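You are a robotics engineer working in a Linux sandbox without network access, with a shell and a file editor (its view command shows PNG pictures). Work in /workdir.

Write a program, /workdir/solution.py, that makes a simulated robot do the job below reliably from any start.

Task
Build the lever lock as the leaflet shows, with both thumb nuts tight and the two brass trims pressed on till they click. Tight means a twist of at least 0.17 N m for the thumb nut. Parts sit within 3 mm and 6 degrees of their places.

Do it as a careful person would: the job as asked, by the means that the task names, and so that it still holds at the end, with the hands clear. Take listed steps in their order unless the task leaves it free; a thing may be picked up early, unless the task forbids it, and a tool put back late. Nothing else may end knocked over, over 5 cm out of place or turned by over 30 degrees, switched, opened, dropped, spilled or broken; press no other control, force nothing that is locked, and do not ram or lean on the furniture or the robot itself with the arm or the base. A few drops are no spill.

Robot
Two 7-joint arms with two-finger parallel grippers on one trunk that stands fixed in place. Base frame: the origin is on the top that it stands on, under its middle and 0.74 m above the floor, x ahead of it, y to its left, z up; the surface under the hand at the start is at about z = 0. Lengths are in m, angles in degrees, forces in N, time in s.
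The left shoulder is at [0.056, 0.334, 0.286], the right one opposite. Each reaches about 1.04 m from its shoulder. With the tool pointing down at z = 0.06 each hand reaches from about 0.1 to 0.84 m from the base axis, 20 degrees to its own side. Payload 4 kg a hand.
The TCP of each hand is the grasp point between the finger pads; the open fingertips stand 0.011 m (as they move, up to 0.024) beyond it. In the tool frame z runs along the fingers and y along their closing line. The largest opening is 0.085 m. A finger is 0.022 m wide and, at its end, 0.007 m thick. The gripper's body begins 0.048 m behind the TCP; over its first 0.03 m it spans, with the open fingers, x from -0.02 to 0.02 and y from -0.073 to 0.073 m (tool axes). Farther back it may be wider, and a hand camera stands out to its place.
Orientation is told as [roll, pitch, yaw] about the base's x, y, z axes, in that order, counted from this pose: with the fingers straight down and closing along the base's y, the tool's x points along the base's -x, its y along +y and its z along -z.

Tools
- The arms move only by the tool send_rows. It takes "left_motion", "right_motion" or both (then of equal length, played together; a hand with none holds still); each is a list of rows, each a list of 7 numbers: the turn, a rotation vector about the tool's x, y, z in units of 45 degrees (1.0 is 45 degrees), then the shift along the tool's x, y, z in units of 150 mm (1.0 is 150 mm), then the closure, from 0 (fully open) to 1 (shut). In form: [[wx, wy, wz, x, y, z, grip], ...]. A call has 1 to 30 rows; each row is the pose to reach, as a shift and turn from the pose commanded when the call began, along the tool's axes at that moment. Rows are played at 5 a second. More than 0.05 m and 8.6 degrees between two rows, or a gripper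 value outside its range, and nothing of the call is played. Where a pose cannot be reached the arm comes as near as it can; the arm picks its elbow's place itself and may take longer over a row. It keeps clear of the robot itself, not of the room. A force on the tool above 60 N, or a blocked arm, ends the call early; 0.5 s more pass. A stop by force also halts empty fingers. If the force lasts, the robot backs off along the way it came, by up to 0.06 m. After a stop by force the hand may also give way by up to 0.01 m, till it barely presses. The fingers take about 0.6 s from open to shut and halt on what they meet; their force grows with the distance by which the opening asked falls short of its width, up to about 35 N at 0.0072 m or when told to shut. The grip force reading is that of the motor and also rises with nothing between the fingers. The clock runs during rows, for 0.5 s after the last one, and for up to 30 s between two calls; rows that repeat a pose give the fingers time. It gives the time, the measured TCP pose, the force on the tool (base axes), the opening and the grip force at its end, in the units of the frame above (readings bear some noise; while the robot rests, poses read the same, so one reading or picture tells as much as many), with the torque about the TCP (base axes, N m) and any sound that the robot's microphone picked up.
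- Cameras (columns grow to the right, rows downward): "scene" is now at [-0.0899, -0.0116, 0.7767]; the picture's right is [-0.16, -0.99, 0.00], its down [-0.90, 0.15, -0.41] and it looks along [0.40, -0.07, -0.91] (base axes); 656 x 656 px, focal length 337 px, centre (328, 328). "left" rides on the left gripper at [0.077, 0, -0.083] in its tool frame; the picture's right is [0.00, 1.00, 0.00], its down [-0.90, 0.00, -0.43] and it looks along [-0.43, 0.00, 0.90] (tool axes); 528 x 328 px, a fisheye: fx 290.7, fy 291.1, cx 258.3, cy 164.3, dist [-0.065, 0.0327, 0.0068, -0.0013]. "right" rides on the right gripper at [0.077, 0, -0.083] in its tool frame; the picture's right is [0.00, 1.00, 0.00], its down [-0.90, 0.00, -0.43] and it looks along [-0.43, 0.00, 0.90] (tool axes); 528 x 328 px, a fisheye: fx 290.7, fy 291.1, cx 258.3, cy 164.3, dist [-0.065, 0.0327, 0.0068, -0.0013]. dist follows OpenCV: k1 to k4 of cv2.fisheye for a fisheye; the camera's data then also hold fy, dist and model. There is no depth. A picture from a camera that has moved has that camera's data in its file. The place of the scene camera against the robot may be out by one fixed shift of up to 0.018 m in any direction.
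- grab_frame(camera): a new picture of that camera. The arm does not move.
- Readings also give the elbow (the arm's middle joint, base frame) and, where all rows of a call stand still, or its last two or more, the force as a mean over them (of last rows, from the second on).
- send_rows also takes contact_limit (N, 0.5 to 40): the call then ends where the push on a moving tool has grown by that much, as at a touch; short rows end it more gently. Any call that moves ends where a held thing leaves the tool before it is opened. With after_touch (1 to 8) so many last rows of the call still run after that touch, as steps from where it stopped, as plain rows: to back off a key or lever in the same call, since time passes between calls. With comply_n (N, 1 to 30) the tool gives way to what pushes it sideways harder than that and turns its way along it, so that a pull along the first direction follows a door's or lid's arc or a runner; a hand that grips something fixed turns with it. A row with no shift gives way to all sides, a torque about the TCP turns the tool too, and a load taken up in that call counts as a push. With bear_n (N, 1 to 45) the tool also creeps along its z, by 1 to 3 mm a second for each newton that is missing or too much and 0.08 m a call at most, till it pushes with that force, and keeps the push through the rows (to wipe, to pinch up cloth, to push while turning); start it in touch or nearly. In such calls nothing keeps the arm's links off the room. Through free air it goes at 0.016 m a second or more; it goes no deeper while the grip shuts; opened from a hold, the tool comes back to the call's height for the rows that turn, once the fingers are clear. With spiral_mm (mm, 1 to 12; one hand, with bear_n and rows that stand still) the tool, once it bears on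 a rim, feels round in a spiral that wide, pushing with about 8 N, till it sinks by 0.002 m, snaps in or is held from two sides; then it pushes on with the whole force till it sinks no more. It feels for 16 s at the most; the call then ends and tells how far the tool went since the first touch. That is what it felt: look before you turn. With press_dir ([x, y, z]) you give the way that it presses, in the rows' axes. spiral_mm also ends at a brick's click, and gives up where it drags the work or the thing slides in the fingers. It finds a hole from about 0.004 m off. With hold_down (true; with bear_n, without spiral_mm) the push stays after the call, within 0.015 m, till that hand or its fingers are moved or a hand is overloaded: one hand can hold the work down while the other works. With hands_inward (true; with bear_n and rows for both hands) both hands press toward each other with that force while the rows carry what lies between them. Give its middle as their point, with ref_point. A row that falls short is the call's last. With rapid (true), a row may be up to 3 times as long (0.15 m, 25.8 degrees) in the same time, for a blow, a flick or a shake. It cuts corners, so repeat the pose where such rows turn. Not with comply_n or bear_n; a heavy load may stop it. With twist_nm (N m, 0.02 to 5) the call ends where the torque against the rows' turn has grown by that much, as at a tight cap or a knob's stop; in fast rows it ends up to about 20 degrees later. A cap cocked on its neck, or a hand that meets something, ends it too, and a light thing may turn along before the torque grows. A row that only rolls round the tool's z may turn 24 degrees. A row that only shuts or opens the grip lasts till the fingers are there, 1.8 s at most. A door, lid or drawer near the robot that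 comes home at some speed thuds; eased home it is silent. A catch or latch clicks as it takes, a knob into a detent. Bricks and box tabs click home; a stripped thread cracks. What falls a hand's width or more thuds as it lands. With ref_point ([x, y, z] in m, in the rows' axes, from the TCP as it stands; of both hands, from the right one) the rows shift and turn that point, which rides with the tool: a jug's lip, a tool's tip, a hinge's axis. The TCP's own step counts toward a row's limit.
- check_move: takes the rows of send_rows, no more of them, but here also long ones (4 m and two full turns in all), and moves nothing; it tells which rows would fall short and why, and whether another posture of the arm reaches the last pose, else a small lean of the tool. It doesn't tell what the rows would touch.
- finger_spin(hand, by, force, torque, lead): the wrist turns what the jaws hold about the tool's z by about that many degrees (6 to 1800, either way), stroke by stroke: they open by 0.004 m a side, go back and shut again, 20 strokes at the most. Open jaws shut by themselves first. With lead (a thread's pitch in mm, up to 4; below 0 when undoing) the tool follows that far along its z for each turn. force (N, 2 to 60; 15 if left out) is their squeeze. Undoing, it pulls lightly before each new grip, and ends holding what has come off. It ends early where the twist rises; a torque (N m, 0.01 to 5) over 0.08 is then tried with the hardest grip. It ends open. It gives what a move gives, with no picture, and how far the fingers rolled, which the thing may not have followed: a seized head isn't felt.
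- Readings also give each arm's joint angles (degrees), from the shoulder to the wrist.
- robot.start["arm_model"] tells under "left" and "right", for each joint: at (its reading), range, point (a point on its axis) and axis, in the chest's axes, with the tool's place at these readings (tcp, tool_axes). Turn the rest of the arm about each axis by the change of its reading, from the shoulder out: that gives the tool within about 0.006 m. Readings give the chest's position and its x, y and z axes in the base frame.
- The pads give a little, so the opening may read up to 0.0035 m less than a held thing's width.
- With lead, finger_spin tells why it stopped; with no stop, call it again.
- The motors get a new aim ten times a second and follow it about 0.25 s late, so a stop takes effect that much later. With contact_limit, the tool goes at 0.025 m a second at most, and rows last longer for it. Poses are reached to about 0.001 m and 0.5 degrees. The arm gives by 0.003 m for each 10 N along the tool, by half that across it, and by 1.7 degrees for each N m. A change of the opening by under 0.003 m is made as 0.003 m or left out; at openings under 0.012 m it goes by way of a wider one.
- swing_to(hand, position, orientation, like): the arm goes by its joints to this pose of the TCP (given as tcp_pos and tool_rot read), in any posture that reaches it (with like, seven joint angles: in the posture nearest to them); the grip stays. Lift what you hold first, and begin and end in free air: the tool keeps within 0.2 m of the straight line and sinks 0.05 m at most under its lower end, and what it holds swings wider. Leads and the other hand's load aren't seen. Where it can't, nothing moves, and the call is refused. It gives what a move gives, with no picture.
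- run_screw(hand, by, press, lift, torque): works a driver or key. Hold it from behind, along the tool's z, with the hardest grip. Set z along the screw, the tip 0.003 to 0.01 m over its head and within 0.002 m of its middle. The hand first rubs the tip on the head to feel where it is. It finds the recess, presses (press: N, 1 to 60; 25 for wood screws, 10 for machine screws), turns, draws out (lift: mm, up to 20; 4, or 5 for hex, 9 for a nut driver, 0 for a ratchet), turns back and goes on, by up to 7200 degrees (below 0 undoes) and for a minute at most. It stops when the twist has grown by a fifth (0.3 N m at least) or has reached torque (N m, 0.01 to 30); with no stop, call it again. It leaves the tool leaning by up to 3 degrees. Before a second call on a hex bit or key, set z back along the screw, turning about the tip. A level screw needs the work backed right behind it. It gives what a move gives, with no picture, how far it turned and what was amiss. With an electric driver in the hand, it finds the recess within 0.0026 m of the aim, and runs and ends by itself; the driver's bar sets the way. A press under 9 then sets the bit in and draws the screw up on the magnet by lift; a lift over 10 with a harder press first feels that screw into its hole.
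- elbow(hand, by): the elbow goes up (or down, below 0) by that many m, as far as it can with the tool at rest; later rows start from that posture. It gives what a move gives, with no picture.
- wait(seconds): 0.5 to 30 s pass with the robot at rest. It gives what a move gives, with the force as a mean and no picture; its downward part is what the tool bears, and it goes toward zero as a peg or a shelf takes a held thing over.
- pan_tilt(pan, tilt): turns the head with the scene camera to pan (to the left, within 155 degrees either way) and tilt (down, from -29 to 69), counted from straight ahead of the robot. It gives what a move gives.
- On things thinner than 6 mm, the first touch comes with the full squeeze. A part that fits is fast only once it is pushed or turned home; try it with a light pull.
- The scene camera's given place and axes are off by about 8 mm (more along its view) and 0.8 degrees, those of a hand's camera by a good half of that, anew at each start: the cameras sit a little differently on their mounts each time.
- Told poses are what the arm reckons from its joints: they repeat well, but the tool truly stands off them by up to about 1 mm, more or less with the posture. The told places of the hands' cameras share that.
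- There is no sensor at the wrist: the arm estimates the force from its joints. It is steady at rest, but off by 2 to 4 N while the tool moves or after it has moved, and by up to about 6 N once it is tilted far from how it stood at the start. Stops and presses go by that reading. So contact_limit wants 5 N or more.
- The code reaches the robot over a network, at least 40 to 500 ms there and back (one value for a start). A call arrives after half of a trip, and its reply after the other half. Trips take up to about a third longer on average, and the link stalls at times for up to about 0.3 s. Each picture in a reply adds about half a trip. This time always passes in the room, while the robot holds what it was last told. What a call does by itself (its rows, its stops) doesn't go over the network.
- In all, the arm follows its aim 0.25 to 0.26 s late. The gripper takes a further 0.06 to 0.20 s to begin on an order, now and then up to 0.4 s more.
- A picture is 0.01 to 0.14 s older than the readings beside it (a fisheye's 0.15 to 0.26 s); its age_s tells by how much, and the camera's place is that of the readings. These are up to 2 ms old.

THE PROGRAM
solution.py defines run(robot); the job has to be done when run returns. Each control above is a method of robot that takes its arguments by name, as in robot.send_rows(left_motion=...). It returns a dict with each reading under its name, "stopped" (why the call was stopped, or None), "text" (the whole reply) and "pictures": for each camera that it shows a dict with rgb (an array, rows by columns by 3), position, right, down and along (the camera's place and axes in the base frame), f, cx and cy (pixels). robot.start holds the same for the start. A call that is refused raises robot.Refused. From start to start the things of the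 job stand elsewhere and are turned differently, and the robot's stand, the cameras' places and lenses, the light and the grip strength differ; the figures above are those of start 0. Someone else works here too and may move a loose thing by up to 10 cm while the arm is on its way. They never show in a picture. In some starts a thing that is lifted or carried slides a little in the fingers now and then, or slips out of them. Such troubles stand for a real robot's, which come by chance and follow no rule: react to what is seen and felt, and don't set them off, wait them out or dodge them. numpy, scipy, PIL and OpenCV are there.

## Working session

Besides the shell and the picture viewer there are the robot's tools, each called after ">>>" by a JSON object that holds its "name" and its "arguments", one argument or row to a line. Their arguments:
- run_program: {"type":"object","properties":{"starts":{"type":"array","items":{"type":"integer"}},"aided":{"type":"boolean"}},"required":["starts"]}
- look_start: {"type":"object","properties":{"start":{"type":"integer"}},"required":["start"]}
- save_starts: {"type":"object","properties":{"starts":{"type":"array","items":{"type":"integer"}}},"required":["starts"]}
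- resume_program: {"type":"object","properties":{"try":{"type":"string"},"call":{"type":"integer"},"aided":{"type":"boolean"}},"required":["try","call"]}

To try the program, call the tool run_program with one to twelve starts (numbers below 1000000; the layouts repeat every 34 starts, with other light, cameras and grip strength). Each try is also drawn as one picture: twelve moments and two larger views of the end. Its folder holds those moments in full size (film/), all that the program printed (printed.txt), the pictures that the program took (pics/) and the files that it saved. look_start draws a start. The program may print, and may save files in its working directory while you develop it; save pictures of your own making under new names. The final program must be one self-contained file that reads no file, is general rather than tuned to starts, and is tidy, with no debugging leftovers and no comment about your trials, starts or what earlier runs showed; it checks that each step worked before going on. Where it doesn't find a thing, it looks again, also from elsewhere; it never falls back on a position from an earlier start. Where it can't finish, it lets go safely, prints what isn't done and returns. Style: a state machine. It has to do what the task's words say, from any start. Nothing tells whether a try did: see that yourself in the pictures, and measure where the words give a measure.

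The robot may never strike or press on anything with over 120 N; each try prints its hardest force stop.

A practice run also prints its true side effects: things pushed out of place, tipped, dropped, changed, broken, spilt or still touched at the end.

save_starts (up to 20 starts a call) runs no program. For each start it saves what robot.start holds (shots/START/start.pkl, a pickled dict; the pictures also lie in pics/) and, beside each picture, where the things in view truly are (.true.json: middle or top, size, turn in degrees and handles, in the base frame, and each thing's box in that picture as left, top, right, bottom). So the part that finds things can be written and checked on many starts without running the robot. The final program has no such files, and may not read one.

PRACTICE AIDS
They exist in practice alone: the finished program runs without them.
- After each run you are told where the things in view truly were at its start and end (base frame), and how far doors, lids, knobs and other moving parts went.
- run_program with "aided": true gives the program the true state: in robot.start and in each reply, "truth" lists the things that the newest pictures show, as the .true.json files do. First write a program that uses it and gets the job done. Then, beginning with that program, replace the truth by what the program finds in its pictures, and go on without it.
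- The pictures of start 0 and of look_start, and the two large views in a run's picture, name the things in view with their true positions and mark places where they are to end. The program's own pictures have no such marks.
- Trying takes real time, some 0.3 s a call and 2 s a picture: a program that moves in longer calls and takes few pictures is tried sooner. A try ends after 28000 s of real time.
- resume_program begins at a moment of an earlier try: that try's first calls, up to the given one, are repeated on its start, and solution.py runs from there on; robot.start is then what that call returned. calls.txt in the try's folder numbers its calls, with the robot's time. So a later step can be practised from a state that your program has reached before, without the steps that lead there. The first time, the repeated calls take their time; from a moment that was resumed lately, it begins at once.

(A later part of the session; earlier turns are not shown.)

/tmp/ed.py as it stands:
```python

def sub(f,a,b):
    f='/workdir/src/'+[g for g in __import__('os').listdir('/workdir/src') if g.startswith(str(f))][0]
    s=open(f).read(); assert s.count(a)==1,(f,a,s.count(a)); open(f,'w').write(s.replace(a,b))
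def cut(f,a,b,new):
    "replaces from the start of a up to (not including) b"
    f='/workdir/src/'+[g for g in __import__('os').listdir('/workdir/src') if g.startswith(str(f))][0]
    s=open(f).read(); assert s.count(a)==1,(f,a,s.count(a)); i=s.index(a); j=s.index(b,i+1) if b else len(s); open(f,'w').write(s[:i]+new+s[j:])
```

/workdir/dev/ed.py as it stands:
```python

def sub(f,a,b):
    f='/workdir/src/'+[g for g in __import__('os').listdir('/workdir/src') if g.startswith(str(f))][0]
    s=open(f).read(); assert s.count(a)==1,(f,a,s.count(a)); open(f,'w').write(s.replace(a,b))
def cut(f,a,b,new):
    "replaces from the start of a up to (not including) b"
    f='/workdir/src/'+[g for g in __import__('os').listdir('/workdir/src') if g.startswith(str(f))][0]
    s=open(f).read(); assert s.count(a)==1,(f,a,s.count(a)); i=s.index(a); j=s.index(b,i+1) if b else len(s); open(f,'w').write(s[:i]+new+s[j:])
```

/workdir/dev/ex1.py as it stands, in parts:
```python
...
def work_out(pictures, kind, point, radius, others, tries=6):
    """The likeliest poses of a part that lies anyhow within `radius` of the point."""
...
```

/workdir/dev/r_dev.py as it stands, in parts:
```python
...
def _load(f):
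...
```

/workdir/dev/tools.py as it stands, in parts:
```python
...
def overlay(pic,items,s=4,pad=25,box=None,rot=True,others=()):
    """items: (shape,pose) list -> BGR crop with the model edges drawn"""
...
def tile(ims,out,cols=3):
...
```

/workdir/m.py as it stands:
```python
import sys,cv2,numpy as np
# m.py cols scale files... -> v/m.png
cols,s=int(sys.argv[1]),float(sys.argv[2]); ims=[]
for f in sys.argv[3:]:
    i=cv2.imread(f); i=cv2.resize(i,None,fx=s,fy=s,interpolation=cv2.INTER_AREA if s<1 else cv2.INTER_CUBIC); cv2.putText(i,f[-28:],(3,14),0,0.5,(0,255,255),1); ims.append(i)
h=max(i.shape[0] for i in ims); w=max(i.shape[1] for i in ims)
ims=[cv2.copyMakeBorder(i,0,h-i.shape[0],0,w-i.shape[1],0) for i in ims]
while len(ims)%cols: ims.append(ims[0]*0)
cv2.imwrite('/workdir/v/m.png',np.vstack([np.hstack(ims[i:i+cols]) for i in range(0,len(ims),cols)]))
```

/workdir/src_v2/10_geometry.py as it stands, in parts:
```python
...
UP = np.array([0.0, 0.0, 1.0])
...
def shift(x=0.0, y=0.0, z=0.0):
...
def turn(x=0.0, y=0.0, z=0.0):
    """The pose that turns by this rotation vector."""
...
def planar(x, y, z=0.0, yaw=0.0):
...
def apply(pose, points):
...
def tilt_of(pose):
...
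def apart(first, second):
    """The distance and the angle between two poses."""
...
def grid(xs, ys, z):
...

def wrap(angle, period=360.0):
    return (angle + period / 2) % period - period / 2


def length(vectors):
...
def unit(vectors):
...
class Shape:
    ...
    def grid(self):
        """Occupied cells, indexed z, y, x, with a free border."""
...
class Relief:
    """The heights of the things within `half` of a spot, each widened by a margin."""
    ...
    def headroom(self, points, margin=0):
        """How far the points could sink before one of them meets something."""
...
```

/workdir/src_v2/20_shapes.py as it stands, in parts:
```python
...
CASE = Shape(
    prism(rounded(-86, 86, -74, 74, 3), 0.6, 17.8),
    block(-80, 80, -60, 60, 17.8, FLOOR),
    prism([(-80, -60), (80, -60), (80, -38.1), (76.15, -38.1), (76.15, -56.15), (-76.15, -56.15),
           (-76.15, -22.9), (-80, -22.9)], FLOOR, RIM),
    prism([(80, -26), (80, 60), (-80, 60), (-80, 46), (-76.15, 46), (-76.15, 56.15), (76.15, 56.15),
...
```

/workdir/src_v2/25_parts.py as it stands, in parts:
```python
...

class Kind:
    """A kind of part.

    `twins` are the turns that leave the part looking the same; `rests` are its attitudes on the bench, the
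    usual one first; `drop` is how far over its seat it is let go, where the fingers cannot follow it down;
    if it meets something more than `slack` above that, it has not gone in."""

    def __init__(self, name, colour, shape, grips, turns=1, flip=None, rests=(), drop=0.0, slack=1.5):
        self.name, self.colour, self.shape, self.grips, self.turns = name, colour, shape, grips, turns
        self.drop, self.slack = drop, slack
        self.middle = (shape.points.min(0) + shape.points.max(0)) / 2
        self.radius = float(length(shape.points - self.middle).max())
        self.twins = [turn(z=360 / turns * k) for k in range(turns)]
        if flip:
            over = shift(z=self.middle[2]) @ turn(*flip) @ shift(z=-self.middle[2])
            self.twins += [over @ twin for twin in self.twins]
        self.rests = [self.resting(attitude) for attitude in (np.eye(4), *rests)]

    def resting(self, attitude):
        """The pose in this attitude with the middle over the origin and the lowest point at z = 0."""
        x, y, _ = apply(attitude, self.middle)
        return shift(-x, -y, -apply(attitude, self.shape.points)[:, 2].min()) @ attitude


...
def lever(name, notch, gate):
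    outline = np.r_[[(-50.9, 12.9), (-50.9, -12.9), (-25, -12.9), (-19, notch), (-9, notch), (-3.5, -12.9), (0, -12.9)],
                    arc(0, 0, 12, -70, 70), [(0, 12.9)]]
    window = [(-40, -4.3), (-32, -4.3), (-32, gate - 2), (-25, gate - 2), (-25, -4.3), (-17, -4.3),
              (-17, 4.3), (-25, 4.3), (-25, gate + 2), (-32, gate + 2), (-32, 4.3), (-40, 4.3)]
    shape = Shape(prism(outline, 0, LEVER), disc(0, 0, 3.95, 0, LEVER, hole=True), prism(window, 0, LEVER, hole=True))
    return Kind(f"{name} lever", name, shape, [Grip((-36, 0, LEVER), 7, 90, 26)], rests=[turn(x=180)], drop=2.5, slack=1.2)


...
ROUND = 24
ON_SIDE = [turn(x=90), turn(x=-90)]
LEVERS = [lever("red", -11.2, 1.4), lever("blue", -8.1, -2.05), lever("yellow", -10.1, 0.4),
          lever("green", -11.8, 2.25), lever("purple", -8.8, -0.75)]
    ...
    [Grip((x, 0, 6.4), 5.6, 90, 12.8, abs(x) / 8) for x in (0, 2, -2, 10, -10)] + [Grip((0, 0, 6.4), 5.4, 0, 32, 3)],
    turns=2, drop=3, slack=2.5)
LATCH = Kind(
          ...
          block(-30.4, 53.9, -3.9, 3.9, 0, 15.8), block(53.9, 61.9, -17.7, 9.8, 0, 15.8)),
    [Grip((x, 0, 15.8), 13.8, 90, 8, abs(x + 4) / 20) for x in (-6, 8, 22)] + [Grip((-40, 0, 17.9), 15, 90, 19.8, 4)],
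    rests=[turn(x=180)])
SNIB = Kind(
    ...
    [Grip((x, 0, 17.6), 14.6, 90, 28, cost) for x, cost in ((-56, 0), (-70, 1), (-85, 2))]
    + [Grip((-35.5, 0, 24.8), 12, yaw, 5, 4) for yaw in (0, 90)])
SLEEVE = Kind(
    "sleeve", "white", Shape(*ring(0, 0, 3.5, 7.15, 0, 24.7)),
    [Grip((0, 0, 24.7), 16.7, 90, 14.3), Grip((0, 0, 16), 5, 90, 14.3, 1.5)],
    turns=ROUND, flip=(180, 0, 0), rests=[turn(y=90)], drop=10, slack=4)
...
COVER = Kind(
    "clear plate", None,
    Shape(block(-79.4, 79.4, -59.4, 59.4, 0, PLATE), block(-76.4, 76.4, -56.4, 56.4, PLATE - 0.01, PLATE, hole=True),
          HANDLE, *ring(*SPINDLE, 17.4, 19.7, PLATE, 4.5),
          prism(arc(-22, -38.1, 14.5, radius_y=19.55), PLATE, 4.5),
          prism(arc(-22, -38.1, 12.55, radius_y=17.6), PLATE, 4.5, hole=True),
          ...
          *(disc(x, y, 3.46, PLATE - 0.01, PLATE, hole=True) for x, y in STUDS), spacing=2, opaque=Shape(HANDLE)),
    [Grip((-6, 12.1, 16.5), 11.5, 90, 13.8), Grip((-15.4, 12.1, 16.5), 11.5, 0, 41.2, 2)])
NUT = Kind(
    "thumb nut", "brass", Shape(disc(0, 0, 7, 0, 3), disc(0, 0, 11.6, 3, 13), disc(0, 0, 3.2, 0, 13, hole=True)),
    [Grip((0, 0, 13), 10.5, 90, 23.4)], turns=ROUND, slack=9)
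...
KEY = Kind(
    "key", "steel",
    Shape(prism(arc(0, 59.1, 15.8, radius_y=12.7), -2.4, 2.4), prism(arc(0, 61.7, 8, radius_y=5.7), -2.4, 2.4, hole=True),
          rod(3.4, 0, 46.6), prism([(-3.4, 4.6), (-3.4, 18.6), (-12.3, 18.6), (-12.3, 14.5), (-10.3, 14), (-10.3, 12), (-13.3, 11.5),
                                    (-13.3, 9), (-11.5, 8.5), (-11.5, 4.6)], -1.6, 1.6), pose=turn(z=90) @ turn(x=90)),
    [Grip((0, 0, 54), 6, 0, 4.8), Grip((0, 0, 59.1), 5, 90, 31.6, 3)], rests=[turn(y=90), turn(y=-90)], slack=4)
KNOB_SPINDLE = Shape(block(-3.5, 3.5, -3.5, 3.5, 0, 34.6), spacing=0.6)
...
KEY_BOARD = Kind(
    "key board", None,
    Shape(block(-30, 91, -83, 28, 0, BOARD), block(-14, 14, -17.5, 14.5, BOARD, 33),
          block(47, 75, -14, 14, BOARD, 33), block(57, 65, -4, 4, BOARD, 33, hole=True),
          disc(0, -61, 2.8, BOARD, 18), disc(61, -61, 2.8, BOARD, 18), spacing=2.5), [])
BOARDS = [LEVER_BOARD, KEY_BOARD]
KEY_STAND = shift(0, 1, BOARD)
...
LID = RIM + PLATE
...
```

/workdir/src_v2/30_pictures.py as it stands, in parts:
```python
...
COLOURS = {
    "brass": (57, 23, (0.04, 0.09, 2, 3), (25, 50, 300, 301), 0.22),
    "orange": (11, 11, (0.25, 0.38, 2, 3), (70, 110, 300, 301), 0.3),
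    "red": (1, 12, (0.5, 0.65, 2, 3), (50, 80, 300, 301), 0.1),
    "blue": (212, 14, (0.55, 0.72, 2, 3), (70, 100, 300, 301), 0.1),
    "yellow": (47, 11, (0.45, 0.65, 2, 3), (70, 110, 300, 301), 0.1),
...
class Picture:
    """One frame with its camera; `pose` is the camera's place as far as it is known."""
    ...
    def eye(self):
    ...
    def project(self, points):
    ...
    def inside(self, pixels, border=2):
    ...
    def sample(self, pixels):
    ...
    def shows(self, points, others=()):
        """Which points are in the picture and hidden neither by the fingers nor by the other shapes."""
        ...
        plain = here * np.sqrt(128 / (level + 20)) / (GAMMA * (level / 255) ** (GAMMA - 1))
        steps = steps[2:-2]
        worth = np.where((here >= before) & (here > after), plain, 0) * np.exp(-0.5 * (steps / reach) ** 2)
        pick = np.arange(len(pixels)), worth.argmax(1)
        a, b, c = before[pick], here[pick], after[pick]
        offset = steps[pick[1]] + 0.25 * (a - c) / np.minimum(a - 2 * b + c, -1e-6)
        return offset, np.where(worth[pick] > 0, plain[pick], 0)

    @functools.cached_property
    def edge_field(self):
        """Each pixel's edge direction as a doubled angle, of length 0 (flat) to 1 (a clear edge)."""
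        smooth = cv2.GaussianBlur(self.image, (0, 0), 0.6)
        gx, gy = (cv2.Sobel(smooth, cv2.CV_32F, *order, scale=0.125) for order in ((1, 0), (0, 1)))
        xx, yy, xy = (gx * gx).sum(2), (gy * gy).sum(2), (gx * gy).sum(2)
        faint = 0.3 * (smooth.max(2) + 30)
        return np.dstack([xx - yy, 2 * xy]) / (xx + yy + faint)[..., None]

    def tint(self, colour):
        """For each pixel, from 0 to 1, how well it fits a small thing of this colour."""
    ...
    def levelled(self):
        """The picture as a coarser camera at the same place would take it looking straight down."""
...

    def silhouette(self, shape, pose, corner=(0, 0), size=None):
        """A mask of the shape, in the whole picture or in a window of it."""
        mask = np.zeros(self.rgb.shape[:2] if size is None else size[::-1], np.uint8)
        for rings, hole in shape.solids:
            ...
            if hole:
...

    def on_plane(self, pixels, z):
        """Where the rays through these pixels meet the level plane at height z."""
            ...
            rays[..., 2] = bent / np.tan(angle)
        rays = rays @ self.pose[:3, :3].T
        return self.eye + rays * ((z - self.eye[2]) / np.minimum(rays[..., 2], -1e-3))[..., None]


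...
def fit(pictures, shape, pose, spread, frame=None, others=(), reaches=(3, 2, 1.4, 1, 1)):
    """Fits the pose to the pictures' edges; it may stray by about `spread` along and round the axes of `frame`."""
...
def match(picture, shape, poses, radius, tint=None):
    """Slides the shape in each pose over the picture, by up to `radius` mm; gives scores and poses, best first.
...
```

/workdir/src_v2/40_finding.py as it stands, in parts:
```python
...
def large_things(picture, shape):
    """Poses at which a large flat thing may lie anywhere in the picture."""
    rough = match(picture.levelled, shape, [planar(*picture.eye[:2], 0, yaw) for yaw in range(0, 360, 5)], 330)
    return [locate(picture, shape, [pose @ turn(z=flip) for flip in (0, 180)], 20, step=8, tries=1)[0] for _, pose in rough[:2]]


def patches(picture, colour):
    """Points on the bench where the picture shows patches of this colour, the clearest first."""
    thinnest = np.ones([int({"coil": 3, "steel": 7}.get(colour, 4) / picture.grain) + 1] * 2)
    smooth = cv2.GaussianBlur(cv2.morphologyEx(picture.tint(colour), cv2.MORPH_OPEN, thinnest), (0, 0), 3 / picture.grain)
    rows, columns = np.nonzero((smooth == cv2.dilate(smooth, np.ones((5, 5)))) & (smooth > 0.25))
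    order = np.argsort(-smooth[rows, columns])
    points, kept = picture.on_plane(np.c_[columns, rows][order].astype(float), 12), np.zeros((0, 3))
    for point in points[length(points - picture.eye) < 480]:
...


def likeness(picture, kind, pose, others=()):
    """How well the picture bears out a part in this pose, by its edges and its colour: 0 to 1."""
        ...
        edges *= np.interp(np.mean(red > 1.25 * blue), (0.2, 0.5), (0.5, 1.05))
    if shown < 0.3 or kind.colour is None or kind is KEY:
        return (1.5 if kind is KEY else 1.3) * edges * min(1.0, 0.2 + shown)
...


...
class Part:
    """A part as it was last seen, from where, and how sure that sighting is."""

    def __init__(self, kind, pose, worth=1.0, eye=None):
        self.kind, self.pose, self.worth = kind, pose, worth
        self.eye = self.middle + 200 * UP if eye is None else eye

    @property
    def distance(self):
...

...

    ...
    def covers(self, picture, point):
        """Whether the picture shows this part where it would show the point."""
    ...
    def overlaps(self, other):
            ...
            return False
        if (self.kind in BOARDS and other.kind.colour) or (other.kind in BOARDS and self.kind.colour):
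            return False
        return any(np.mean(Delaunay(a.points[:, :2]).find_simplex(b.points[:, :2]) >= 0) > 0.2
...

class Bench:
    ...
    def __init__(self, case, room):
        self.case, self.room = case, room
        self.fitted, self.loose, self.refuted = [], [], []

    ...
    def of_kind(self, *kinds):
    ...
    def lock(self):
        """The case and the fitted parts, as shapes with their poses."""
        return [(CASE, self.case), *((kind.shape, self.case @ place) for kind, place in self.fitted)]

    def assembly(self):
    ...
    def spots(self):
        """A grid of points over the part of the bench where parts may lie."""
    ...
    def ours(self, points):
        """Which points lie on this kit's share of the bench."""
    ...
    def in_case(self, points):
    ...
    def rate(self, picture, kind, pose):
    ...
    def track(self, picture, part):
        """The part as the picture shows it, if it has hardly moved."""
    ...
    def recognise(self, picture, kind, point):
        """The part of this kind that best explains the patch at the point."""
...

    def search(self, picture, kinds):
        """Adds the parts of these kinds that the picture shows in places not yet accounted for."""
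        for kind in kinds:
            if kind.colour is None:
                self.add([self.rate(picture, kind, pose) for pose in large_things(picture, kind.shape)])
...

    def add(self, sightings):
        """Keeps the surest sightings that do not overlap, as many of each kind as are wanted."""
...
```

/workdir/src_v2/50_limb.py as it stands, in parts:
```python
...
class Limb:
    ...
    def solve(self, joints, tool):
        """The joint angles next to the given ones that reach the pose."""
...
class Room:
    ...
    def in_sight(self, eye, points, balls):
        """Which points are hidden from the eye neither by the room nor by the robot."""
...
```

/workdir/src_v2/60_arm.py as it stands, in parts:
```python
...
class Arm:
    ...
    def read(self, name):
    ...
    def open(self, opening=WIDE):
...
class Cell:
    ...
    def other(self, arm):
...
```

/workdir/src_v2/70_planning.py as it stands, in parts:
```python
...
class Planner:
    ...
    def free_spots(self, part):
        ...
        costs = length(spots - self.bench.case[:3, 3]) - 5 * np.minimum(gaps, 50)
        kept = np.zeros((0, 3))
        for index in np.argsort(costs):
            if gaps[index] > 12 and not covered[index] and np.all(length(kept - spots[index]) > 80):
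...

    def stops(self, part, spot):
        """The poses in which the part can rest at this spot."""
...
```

View /workdir/v/a.png

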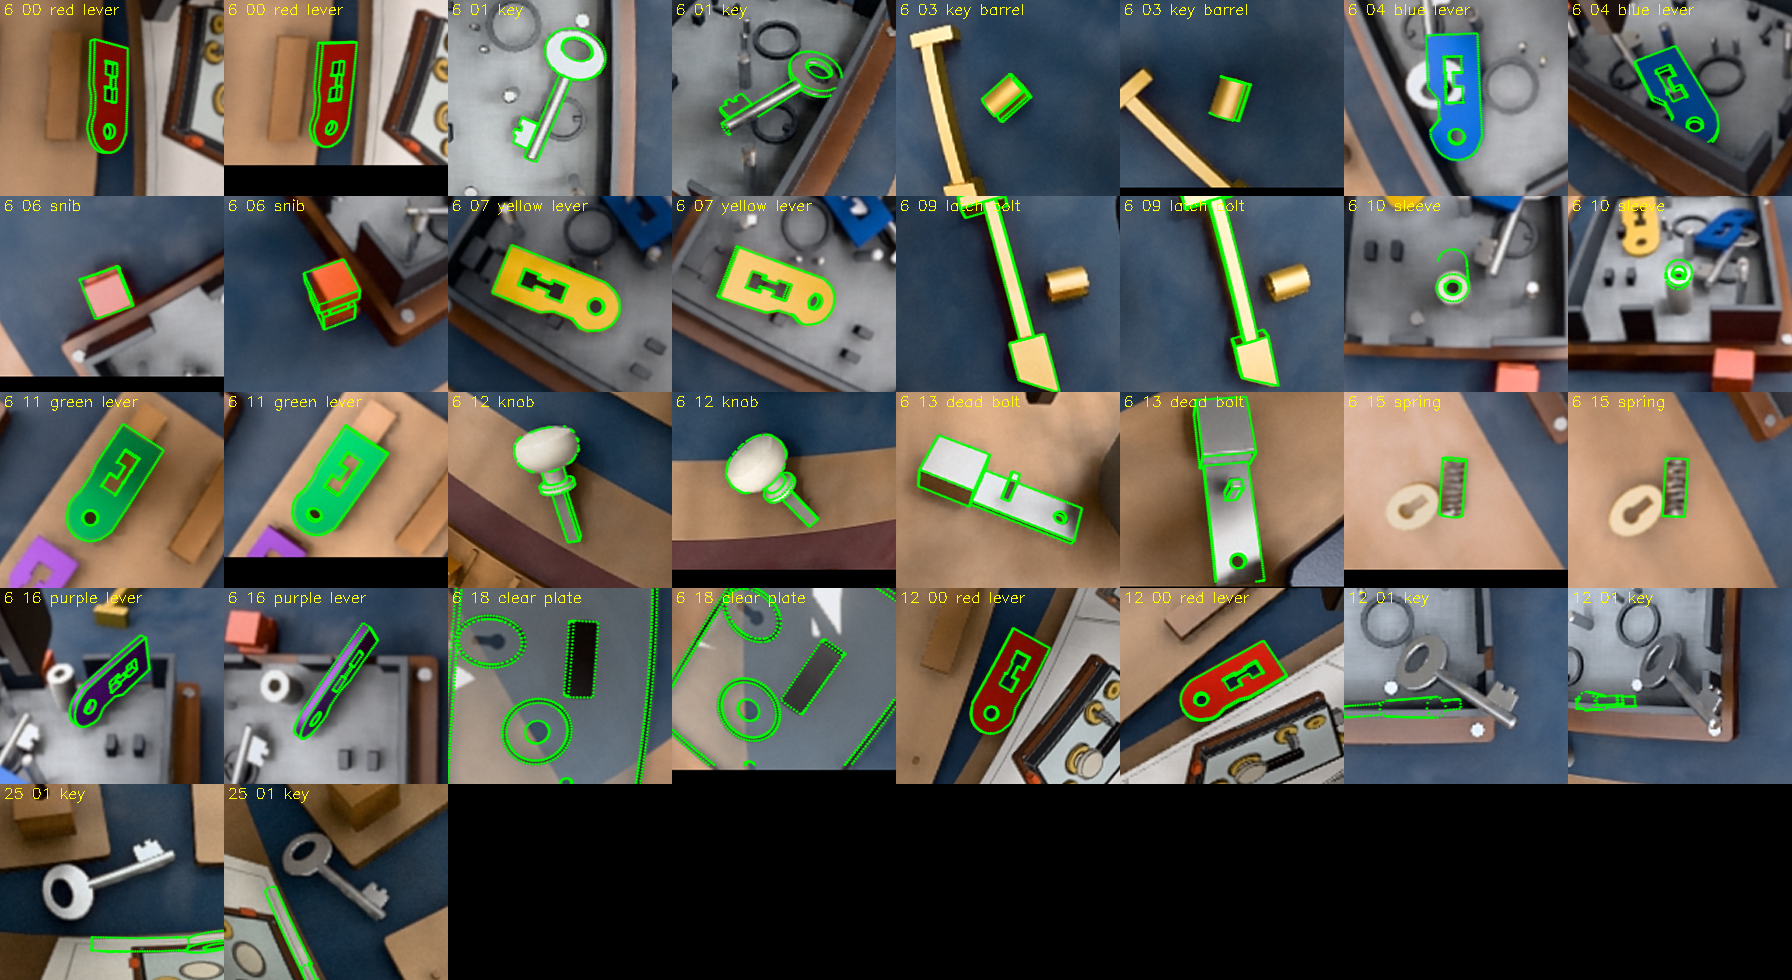

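```bash
cd /workdir && cat > dev/e1.py <<'E'
exec(open('/workdir/dev/ed.py').read())
# pictures: levelled with a grain
cut(30,'    @functools.cached_property\n    def levelled','    def silhouette','''    def levelled(self, grain):
        """The picture as a coarser camera at the same place would take it looking straight down."""
        half = 160
        level = Picture({"rgb": np.zeros((2 * half, 2 * half, 3), np.uint8), "f": self.eye[2] / grain, "cx": half, "cy": half,
                         "right": (1, 0, 0), "down": (0, -1, 0), "along": -UP, "position": self.eye / 1000}, self.camera)
        pixels = self.project(level.on_plane(np.dstack(np.mgrid[:2 * half, :2 * half][::-1]).astype(float), 0))
        level.image = self.sample(pixels)
        level.edge_field *= self.inside(pixels, 4)[..., None]
        return level

''')
sub(40,'match(picture.levelled, shape','match(picture.levelled(2.5), shape')
sub(25,'''        self.rests = [self.resting(attitude) for attitude in (np.eye(4), *rests)]
''','''        self.rests, self.sides = [self.resting(attitude) for attitude in (np.eye(4), *rests)], []
        for side in (np.eye(4), *rests, *sides):
            if all((old @ twin)[2, :3] @ side[2, :3] < 0.9 for old in self.sides for twin in self.twins):
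                self.sides.append(side)
''')
sub(25,'rests=(), drop=0.0, slack=1.5):','rests=(), sides=ALL_SIDES, drop=0.0, slack=1.5):')
sub(25,'''usual one first; `drop` is how far''','''usual one first; after a fall it may also lie on its `sides`;
    `drop` is how far''')
sub(25,'class Kind:','''ON_SIDE, ON_END = [turn(x=90), turn(x=-90)], [turn(y=90), turn(y=-90)]
ALL_SIDES = [turn(x=180), *ON_SIDE, *ON_END]


class Kind:''')
sub(25,'ON_SIDE = [turn(x=90), turn(x=-90)]\nLEVERS','LEVERS')
sub(25,'rests=[turn(x=180)], drop=2.5, slack=1.2)','rests=[turn(x=180)], sides=ON_SIDE,\n                drop=2.5, slack=1.2)')
sub(25,'turns=2, drop=3, slack=2.5)','turns=2, sides=ON_END[:1], drop=3, slack=2.5)')
sub(25,'19.8, 4)],\n    rests=[turn(x=180)])','19.8, 4)],\n    rests=[turn(x=180)], sides=ON_SIDE)')
sub(25,'5, 4) for yaw in (0, 90)])','5, 4) for yaw in (0, 90)], sides=ALL_SIDES[:3])')
sub(25,'41.2, 2)])','41.2, 2)], sides=ALL_SIDES[:1])')
sub(25,'rests=[turn(y=90), turn(y=-90)], slack=4)','rests=ON_END, sides=(), slack=4)')
sub(40,'def likeness(','''def lying_keys(picture, heights):
    """Points at which the picture may show the key lying flat at one of these heights, the likeliest first."""
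    poses = [planar(*picture.eye[:2], z, yaw) @ rest for z in heights for rest in KEY.rests[1:] for yaw in range(0, 360, 8)]
    return spaced([apply(pose, KEY.middle) for _, pose in match(picture.levelled(1.5), KEY.shape, poses, 200)], 25)


def meet(pictures, kind, pose, radius):
    """Slides the part over each picture and puts it where the lines of sight meet; gives a score and that pose."""
    middle, scores, points = apply(pose, kind.shape.points.mean(0)), [], []
    for picture in pictures:
        score, moved = (match(picture, kind.shape, [pose], radius, picture.tint(kind.colour)) or [(0, pose)])[0]
        scores.append(score)
        points.append(middle + (moved - pose)[:3, 3])
    rays = unit(np.array(points) - [picture.eye for picture in pictures])
    across = 1.002 * np.eye(3) - rays[:, None] * rays[..., None]
    point = np.linalg.solve(across.sum(0), np.einsum("nij,nj->i", across, points))
    miss = length(np.einsum("nij,nj->ni", across, point - points)).max()
    return np.mean(scores) - 0.04 * max(0, miss - 1), shift(*(point - middle)) @ pose


def attitudes(pictures, kind, point, radius, count):
    """The likeliest poses of a part that lies anyhow near the point: each on one of its sides, and tilted to fit best."""
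    sides = [planar(*point, yaw) @ side @ shift(*-kind.middle) for side in kind.sides
             for yaw in np.arange(0, 360 / (kind.turns if abs(side[2, 2]) > 0.9 else 1), np.clip(400 / kind.radius, 8, 20))]
    begun = []
    for _, pose in sorted((meet(pictures, kind, pose, radius) for pose in sides), key=lambda item: -item[0]):
        if len(begun) < count and all(apart(pose @ twin, old)[1] > 35 for old in begun for twin in kind.twins):
            begun.append(pose)
            best = meet(pictures, kind, pose, 5)
            for angle, axis in itertools.product((22, 14, 8), np.eye(3)):
                tilted = (best[1] @ shift(*kind.middle) @ turn(*axis * way) @ shift(*-kind.middle) for way in (angle, -angle))
                best = max(best, *(meet(pictures, kind, pose, 4) for pose in tilted), key=lambda item: item[0])
            yield pose, best[1]


def settled(kind, pose, relief):
    """The pose near this one in which the part lies lowest on the relief."""
    middle = apply(pose, kind.middle)
    tilts = Rotation.from_rotvec(grid(np.arange(-12, 13), np.arange(-12, 13), 0), degrees=True)
    points = (apply(pose, kind.shape.points[::2]) - middle) @ tilts.as_matrix().transpose(0, 2, 1)
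    sinks = relief.headroom(points * (0.93, 0.93, 1) + middle)
    best = np.argmax(sinks - 0.3 * tilts.magnitude())
    return shift(*middle - sinks[best] * UP) @ turn(*tilts[best].as_rotvec(degrees=True)) @ shift(*-middle) @ pose


def likeness(''')
cut(40,'    points, kept = picture.on_plane(np.c_[columns','def lying_keys','''    points = picture.on_plane(np.c_[columns, rows][order].astype(float), 12)
    return spaced(points[length(points - picture.eye) < 480], 18)


''')
sub(10,'def wrap(','''def spaced(points, gap):
    """Those of the points that are more than `gap` from all that come before them."""
    kept = np.zeros((0, 3))
    for point in points:
        if np.all(length(kept - point) > gap):
            kept = np.r_[kept, [point]]
    return kept


def wrap(''')
cut(70,'        kept = np.zeros((0, 3))\n        for index in np.argsort(costs)','    def stops','''        return spaced((spots[index] for index in np.argsort(costs) if gaps[index] > 12 and not covered[index]), 80)

''')
sub(25,'"key", "steel",','"key", None,')
sub(40,'kind.colour is None or kind is KEY:','kind.colour is None:')
sub(40,'''        if (self.kind in BOARDS and other.kind.colour) or (other.kind in BOARDS and self.kind.colour):
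''','''        if (self.kind in BOARDS) != (other.kind in BOARDS) or self.strayed or other.strayed:
''')
sub(40,'''    """A part as it was last seen, from where, and how sure that sighting is."""

    def __init__(self, kind, pose, worth=1.0, eye=None):
        self.kind, self.pose, self.worth = kind, pose, worth
''','''    """A part as it was last seen, from where, and how sure that sighting is.

    One that has `strayed` need not rest in its usual way; `views` are the close pictures taken of it where it lies."""

    def __init__(self, kind, pose, worth=1.0, eye=None, strayed=False):
        self.kind, self.pose, self.worth, self.strayed, self.views = kind, pose, worth, strayed, []
''')
sub(40,'self.fitted, self.loose, self.refuted = [], [], []','self.fitted, self.loose, self.refuted, self.strayed = [], [], [], None')
cut(40,'    def search(self','    def add(self','''    def work_out(self, pictures, kind, point, radius, count=6):
        """The part that best explains what the pictures show near the point, if it may lie anyhow and on anything."""
        things = self.lock() + [(part.kind.shape, part.pose) for part in self.loose if part.worth > self.SURE and not part.strayed]
        relief, found = Relief(point, things), []

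        def fitted(pose, spread):
            return fit(pictures, kind.shape, pose, spread, shift(*apply(pose, kind.middle)), things)

        for plain, tilted in attitudes(pictures, kind, point, radius, count):
            tilted = fitted(fitted(tilted, [3, 3, 3, 6, 6, 6]), [3, 3, 3, 6, 6, 6])
            found.append((tilted, 0.0))
            for pose in (settled(kind, pose, relief) for pose in (plain, tilted)):
                found.append((fitted(meet(pictures[:1], kind, pose, 6)[1], [2, 2, 0.3, 0, 0, 4]), 0.06))
        parts = [Part(kind, pose, bonus, pictures[-1].eye, strayed=True) for pose, bonus in found]
        for part in parts:
            sunk, gap = np.mean(relief.headroom(part.points[:, None]) < -2), relief.headroom(part.points, 1.5)
            part.worth += np.mean([likeness(picture, kind, part.pose, things) for picture in pictures])
            part.worth -= 0.8 * sunk + np.clip(0.015 * (gap - 2), 0, 0.25) + np.mean(~self.ours(part.points))
        return max(parts, key=lambda part: part.worth)

    def leads(self, picture, kind):
        """Points at which the picture may show a part of this kind that has strayed, the likeliest first."""
        if kind is COVER:
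            points = [apply(pose, kind.middle) for pose in large_things(picture, kind.shape)]
        elif kind is KEY:
            points = lying_keys(picture, (2, LID + 3))[:6]
        else:
            known = self.fitted_in_place() + [(part.kind, part.pose) for part in self.loose if part.worth > self.SURE]
            alike = {"brass": "yellow", "yellow": "brass"}.get(kind.colour), kind.colour
            masks = [picture.silhouette(other.shape, pose) for other, pose in known if other.colour and other.colour in alike]
            taken = cv2.dilate(np.max([0 * picture.rgb[..., 0], *masks], 0), None, iterations=3)
            points = patches(picture, kind.colour, taken)
        for point in points:
            ray = picture.on_plane(picture.project(point), np.arange(80.0, 5, -2)[:, None])
            point = ray[np.argmax(np.r_[Relief(point, self.things()).headroom(ray[:-1, None]) < 6, True])]
            if self.ours(point) and self.room.in_sight(picture.eye, point[None], picture.balls) and picture.shows(point[None]):
                yield point

    def search(self, picture, kinds):
        """Adds the parts of these kinds that the picture shows in places not yet accounted for."""
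        for kind in kinds:
            if kind is KEY and self.of_kind(KEY_BOARD):
                self.add([self.track(picture, Part(KEY, KEY_STAND))])
            if kind is self.strayed:
                self.add([self.work_out([picture], kind, point, min(kind.radius, 40), 3)
                          for point in itertools.islice(self.leads(picture, kind), 5)])
            elif kind.colour is None and kind is not KEY:
                self.add([self.rate(picture, kind, pose) for pose in large_things(picture, kind.shape)])
        for colour in COLOURS:
            if any(kind.colour == colour and kind is not self.strayed for kind in kinds):
                alike = [kind for kind in dict.fromkeys(self.wanted) if kind.colour == colour]
                points = patches(picture, colour)
                points = points[self.ours(points) & ~self.in_case(points) & picture.shows(points, [(CASE, self.case)])]
                for point in points[self.room.in_sight(picture.eye, points, picture.balls)][:12]:
                    sure = [part for part in self.loose if part.worth > self.SURE and part.kind not in BOARDS]
                    if not any(part.covers(picture, point) for part in sure):
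                        self.add([self.recognise(picture, kind, point) for kind in alike])

''')
sub(40,'def patches(picture, colour):\n    """Points on the bench where the picture shows patches of this colour, the clearest first."""','def patches(picture, colour, taken=0):\n    """Points on the bench where the picture shows patches of this colour outside the `taken` pixels, the clearest first."""')
sub(40,'cv2.morphologyEx(picture.tint(colour), cv2.MORPH_OPEN, thinnest), (0, 0)','cv2.morphologyEx(picture.tint(colour) * (1 - taken), cv2.MORPH_OPEN, thinnest), (0, 0)')
sub(40,'''        return [(CASE, self.case), *((kind.shape, self.case @ place) for kind, place in self.fitted)]
''','''        return [(CASE, self.case), *((kind.shape, pose) for kind, pose in self.fitted_in_place())]

    def fitted_in_place(self):
        return [(kind, self.case @ place) for kind, place in self.fitted]
''')
sub(30,'''        rays = rays @ self.pose[:3, :3].T
        return self.eye + rays * ((z - self.eye[2]) / np.minimum(rays[..., 2], -1e-3))[..., None]''','''        rays = rays @ self.pose[:3, :3].T
        return self.eye + rays * (z - self.eye[2]) / np.minimum(rays[..., 2:], -1e-3)''')
E
python dev/e1.py && cat > dev/t_ex.py <<'E'
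exec(open('/workdir/dev/pk.py').read())
ims=[]; rng=np.random.default_rng(0)
for k in map(int,sys.argv[1:]):
  for f in sorted(glob.glob(f'/workdir/runs/023_start{k}/drop*.pkl')):
    d=_load(f); t=d['true']; K=d['kind']; b=d['bench']
    if len(d['pics'])<3: continue
    for q in b.loose: q.strayed=False; q.views=[]
    b.loose=[q for q in b.loose if q.kind is not K or K in (NUT,SLEEVE)]
    P=d['pics'][1:3]; b.strayed=K; t0=time.time(); old=list(b.loose)
    b.search(d['pics'][0],[K]); new=[q for q in b.loose if q not in old]; t1=time.time()
    c=np.array(t['centre'])*1000 if t else new[0].middle if new else None
    print(k,f[-6:-4],K.name,'search %.1fs'%(t1-t0),[(round(q.worth,2),(q.middle-c).round().tolist(),round(tilt_of(q.pose))) for q in new],end=' ')
    if c is None: print(); continue
    q=b.work_out(P,K,c+rng.normal(0,4,3),15); T=q.pose
    print('| %.1fs'%(time.time()-t1),'%.2f'%q.worth,'err',(q.middle-c).round(1),'tilt',t and t['tilt'],round(tilt_of(T)),flush=True)
    for p in P[:1]:
      q=p.project(c).astype(int); p.name=f'{k} {f[-6:-4]} {K.name}'
      ims.append(overlay(p,[(K.shape,T)],s=1.4,box=[q[0]-80,q[1]-70,q[0]+80,q[1]+70],others=[(CASE,b.case)]))
tile(ims,f'v/a{k}.png',8)
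E
(OMP_NUM_THREADS=1 python dev/t_ex.py 6 > /tmp/a 2>&1 & OMP_NUM_THREADS=1 python dev/t_ex.py 25 12 >/tmp/b 2>&1; wait); cut -c1-190 /tmp/a /tmp/b
```

```text
6 00 red lever search 2.2s [(np.float64(0.81), [-1.0, 0.0, 0.0], 24)] | 3.0s 0.79 err [-0.9 -0.2  0.4] tilt 26 26
6 01 key search 5.8s [(np.float64(0.85), [2.0, -2.0, -1.0], 95)] | 2.0s 1.00 err [ 0.4 -0.1 -0.5] tilt 97 98
6 02 thumb nut search 1.5s [(np.float64(0.34), [0.0, 0.0, 0.0], 101)] | 1.6s 0.16 err [ 1.7 -6.5 -1. ] tilt None 90
6 03 key barrel search 0.7s [(np.float64(0.99), [1.0, 1.0, -0.0], 90)] | 2.0s 0.91 err [ 0.9  0.1 -0.3] tilt 90 90
6 04 blue lever search 3.3s [(np.float64(0.88), [-1.0, 0.0, -3.0], 5)] | 3.2s 0.77 err [-0.5 -0.2  0.1] tilt 11 11
6 06 snib search 2.8s [(np.float64(0.71), [-1.0, 1.0, 0.0], 90)] | 2.3s 0.67 err [-0.6  0.4 -0.2] tilt 90 90
6 07 yellow lever search 3.3s [(np.float64(0.97), [-1.0, -0.0, -1.0], 8)] | 2.9s 0.79 err [-0.4 -0.2 -0.7] tilt 9 7
6 08 oval trim search 2.9s [(np.float64(0.79), [0.0, 0.0, 0.0], 180)] | 2.1s 0.79 err [-0.4  0.2 -0.3] tilt None 0
6 09 latch bolt search 8.6s [(np.float64(0.92), [-0.0, 1.0, 0.0], 179)] | 4.6s 0.84 err [0.2 0.4 0.4] tilt 179 179
6 10 sleeve search 2.8s [(np.float64(0.65), [-56.0, 18.0, 15.0], 90)] | 1.6s 0.54 err [ 0.8 -2.   0.5] tilt 180 10
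6 11 green lever search 3.4s [(np.float64(0.94), [-1.0, 1.0, 0.0], 0)] | 3.0s 0.92 err [-0.6  0.7  0.5] tilt 0 1
6 12 knob search 4.6s [(np.float64(0.77), [-0.0, -1.0, -0.0], 76)] | 2.8s 0.86 err [-0.2 -0.7 -0.4] tilt 76 76
6 13 dead bolt search 7.8s [(np.float64(0.92), [-0.0, 0.0, 1.0], 1)] | 4.1s 0.78 err [-0.4 -0.5 -0.1] tilt 0 0
6 14 round trim search 1.7s [(np.float64(0.88), [0.0, 0.0, 0.0], 0)] | 1.6s 0.87 err [ 0.   0.4 -0. ] tilt None 0
6 15 spring search 2.3s [(np.float64(0.84), [202.0, -62.0, 33.0], 69)] | 1.5s 0.71 err [-0.6  1.2 -0.7] tilt 0 25
6 16 purple lever search 1.1s [(np.float64(0.54), [-2.0, 7.0, -7.0], 91)] | 3.1s 0.72 err [-0.   0.1  0.4] tilt 90 90
6 17 thumb nut search 1.5s [(np.float64(0.64), [0.0, 0.0, 0.0], 16)] | 1.7s 0.47 err [0.1 3.8 5.5] tilt None 0
6 18 clear plate search 3.5s [(np.float64(0.98), [-1.0, -0.0, -1.0], 0)] | 4.4s 0.69 err [-1.5  0.7 -0.4] tilt 0 0
25 01 key search 6.3s [(np.float64(0.82), [-1.0, 1.0, -0.0], 89)] | 2.1s 0.77 err [-0.4  0.2  0.1] tilt 90 91
25 02 thumb nut search 2.2s [(np.float64(0.87), [0.0, 0.0, 0.0], 90)] | 1.7s 0.46 err [ 0.3  0.6 -0.1] tilt None 90
12 00 red lever search 2.2s [(np.float64(0.88), [-0.0, -1.0, -0.0], 180)] | 2.9s 0.85 err [-0.3 -0.5 -0.2] tilt 180 180
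12 01 key search 5.2s [(np.float64(0.96), [14.0, 50.0, 22.0], 17)] | 2.1s 0.87 err [ 0.9 -0.5  0.3] tilt 119 118
12 03 key barrel search 3.7s [(np.float64(0.9), [0.0, 0.0, 0.0], 1)] | 2.4s 0.89 err [ 0.5 -0.1  0.2] tilt None 0
12 04 blue lever search 4.9s [(np.float64(0.88), [0.0, 0.0, 0.0], 0)] | 3.1s 0.88 err [-0.1  0.3  0.4] tilt None 0
12 07 yellow lever search 2.3s [(np.float64(0.62), [0.0, 0.0, 0.0], 0)] | 3.5s 0.70 err [-0.   0.6  0.5] tilt None 0
12 08 oval trim search 0.9s [(np.float64(0.82), [0.0, 0.0, 0.0], 0)] | 2.5s 0.84 err [0.  0.2 0.2] tilt None 180
12 09 latch bolt search 8.8s [(np.float64(0.85), [0.0, 0.0, 0.0], 90)] | 4.4s 0.86 err [ 0.4 -0.8  0.2] tilt None 90
12 10 sleeve search 2.9s [(np.float64(0.9), [0.0, 0.0, 0.0], 0)] | 1.6s 0.96 err [0.7 0.5 0.2] tilt None 0
12 11 green lever search 2.2s [(np.float64(0.89), [0.0, 0.0, 0.0], 22)] | 3.0s 0.90 err [-0.   0.3  0.4] tilt None 22
12 12 knob search 4.9s [(np.float64(0.85), [0.0, 0.0, 0.0], 76)] | 2.9s 0.58 err [ 0.4 -0.2  0.4] tilt None 76
12 13 dead bolt search 8.3s [(np.float64(0.47), [0.0, 0.0, 0.0], 153)] | 3.6s 0.42 err [ 15.9 -33.1   5.3] tilt None 167
12 14 round trim search 2.3s [(np.float64(0.88), [0.0, 0.0, 0.0], 160)] | 1.6s 0.94 err [ 0.1 -0.2  0.2] tilt None 22
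12 15 spring search 2.2s [(np.float64(0.76), [0.0, 0.0, 0.0], 87)] | 1.6s 0.18 err [ 5.  -3.5 -9.9] tilt None 17
12 17 thumb nut search 2.1s [(np.float64(0.87), [0.0, 0.0, 0.0], 0)] | 1.8s 0.35 err [  2.2 -16.9   5.1] tilt None 90
12 18 clear plate search 3.9s [(np.float64(0.89), [0.0, 0.0, 0.0], 0)] | 4.9s 0.72 err [1.9 0.3 0.5] tilt None 1
```

```bash
cd /workdir && python m.py 1 1 v/a6.png v/a12.png
```

```text
(no output)
```

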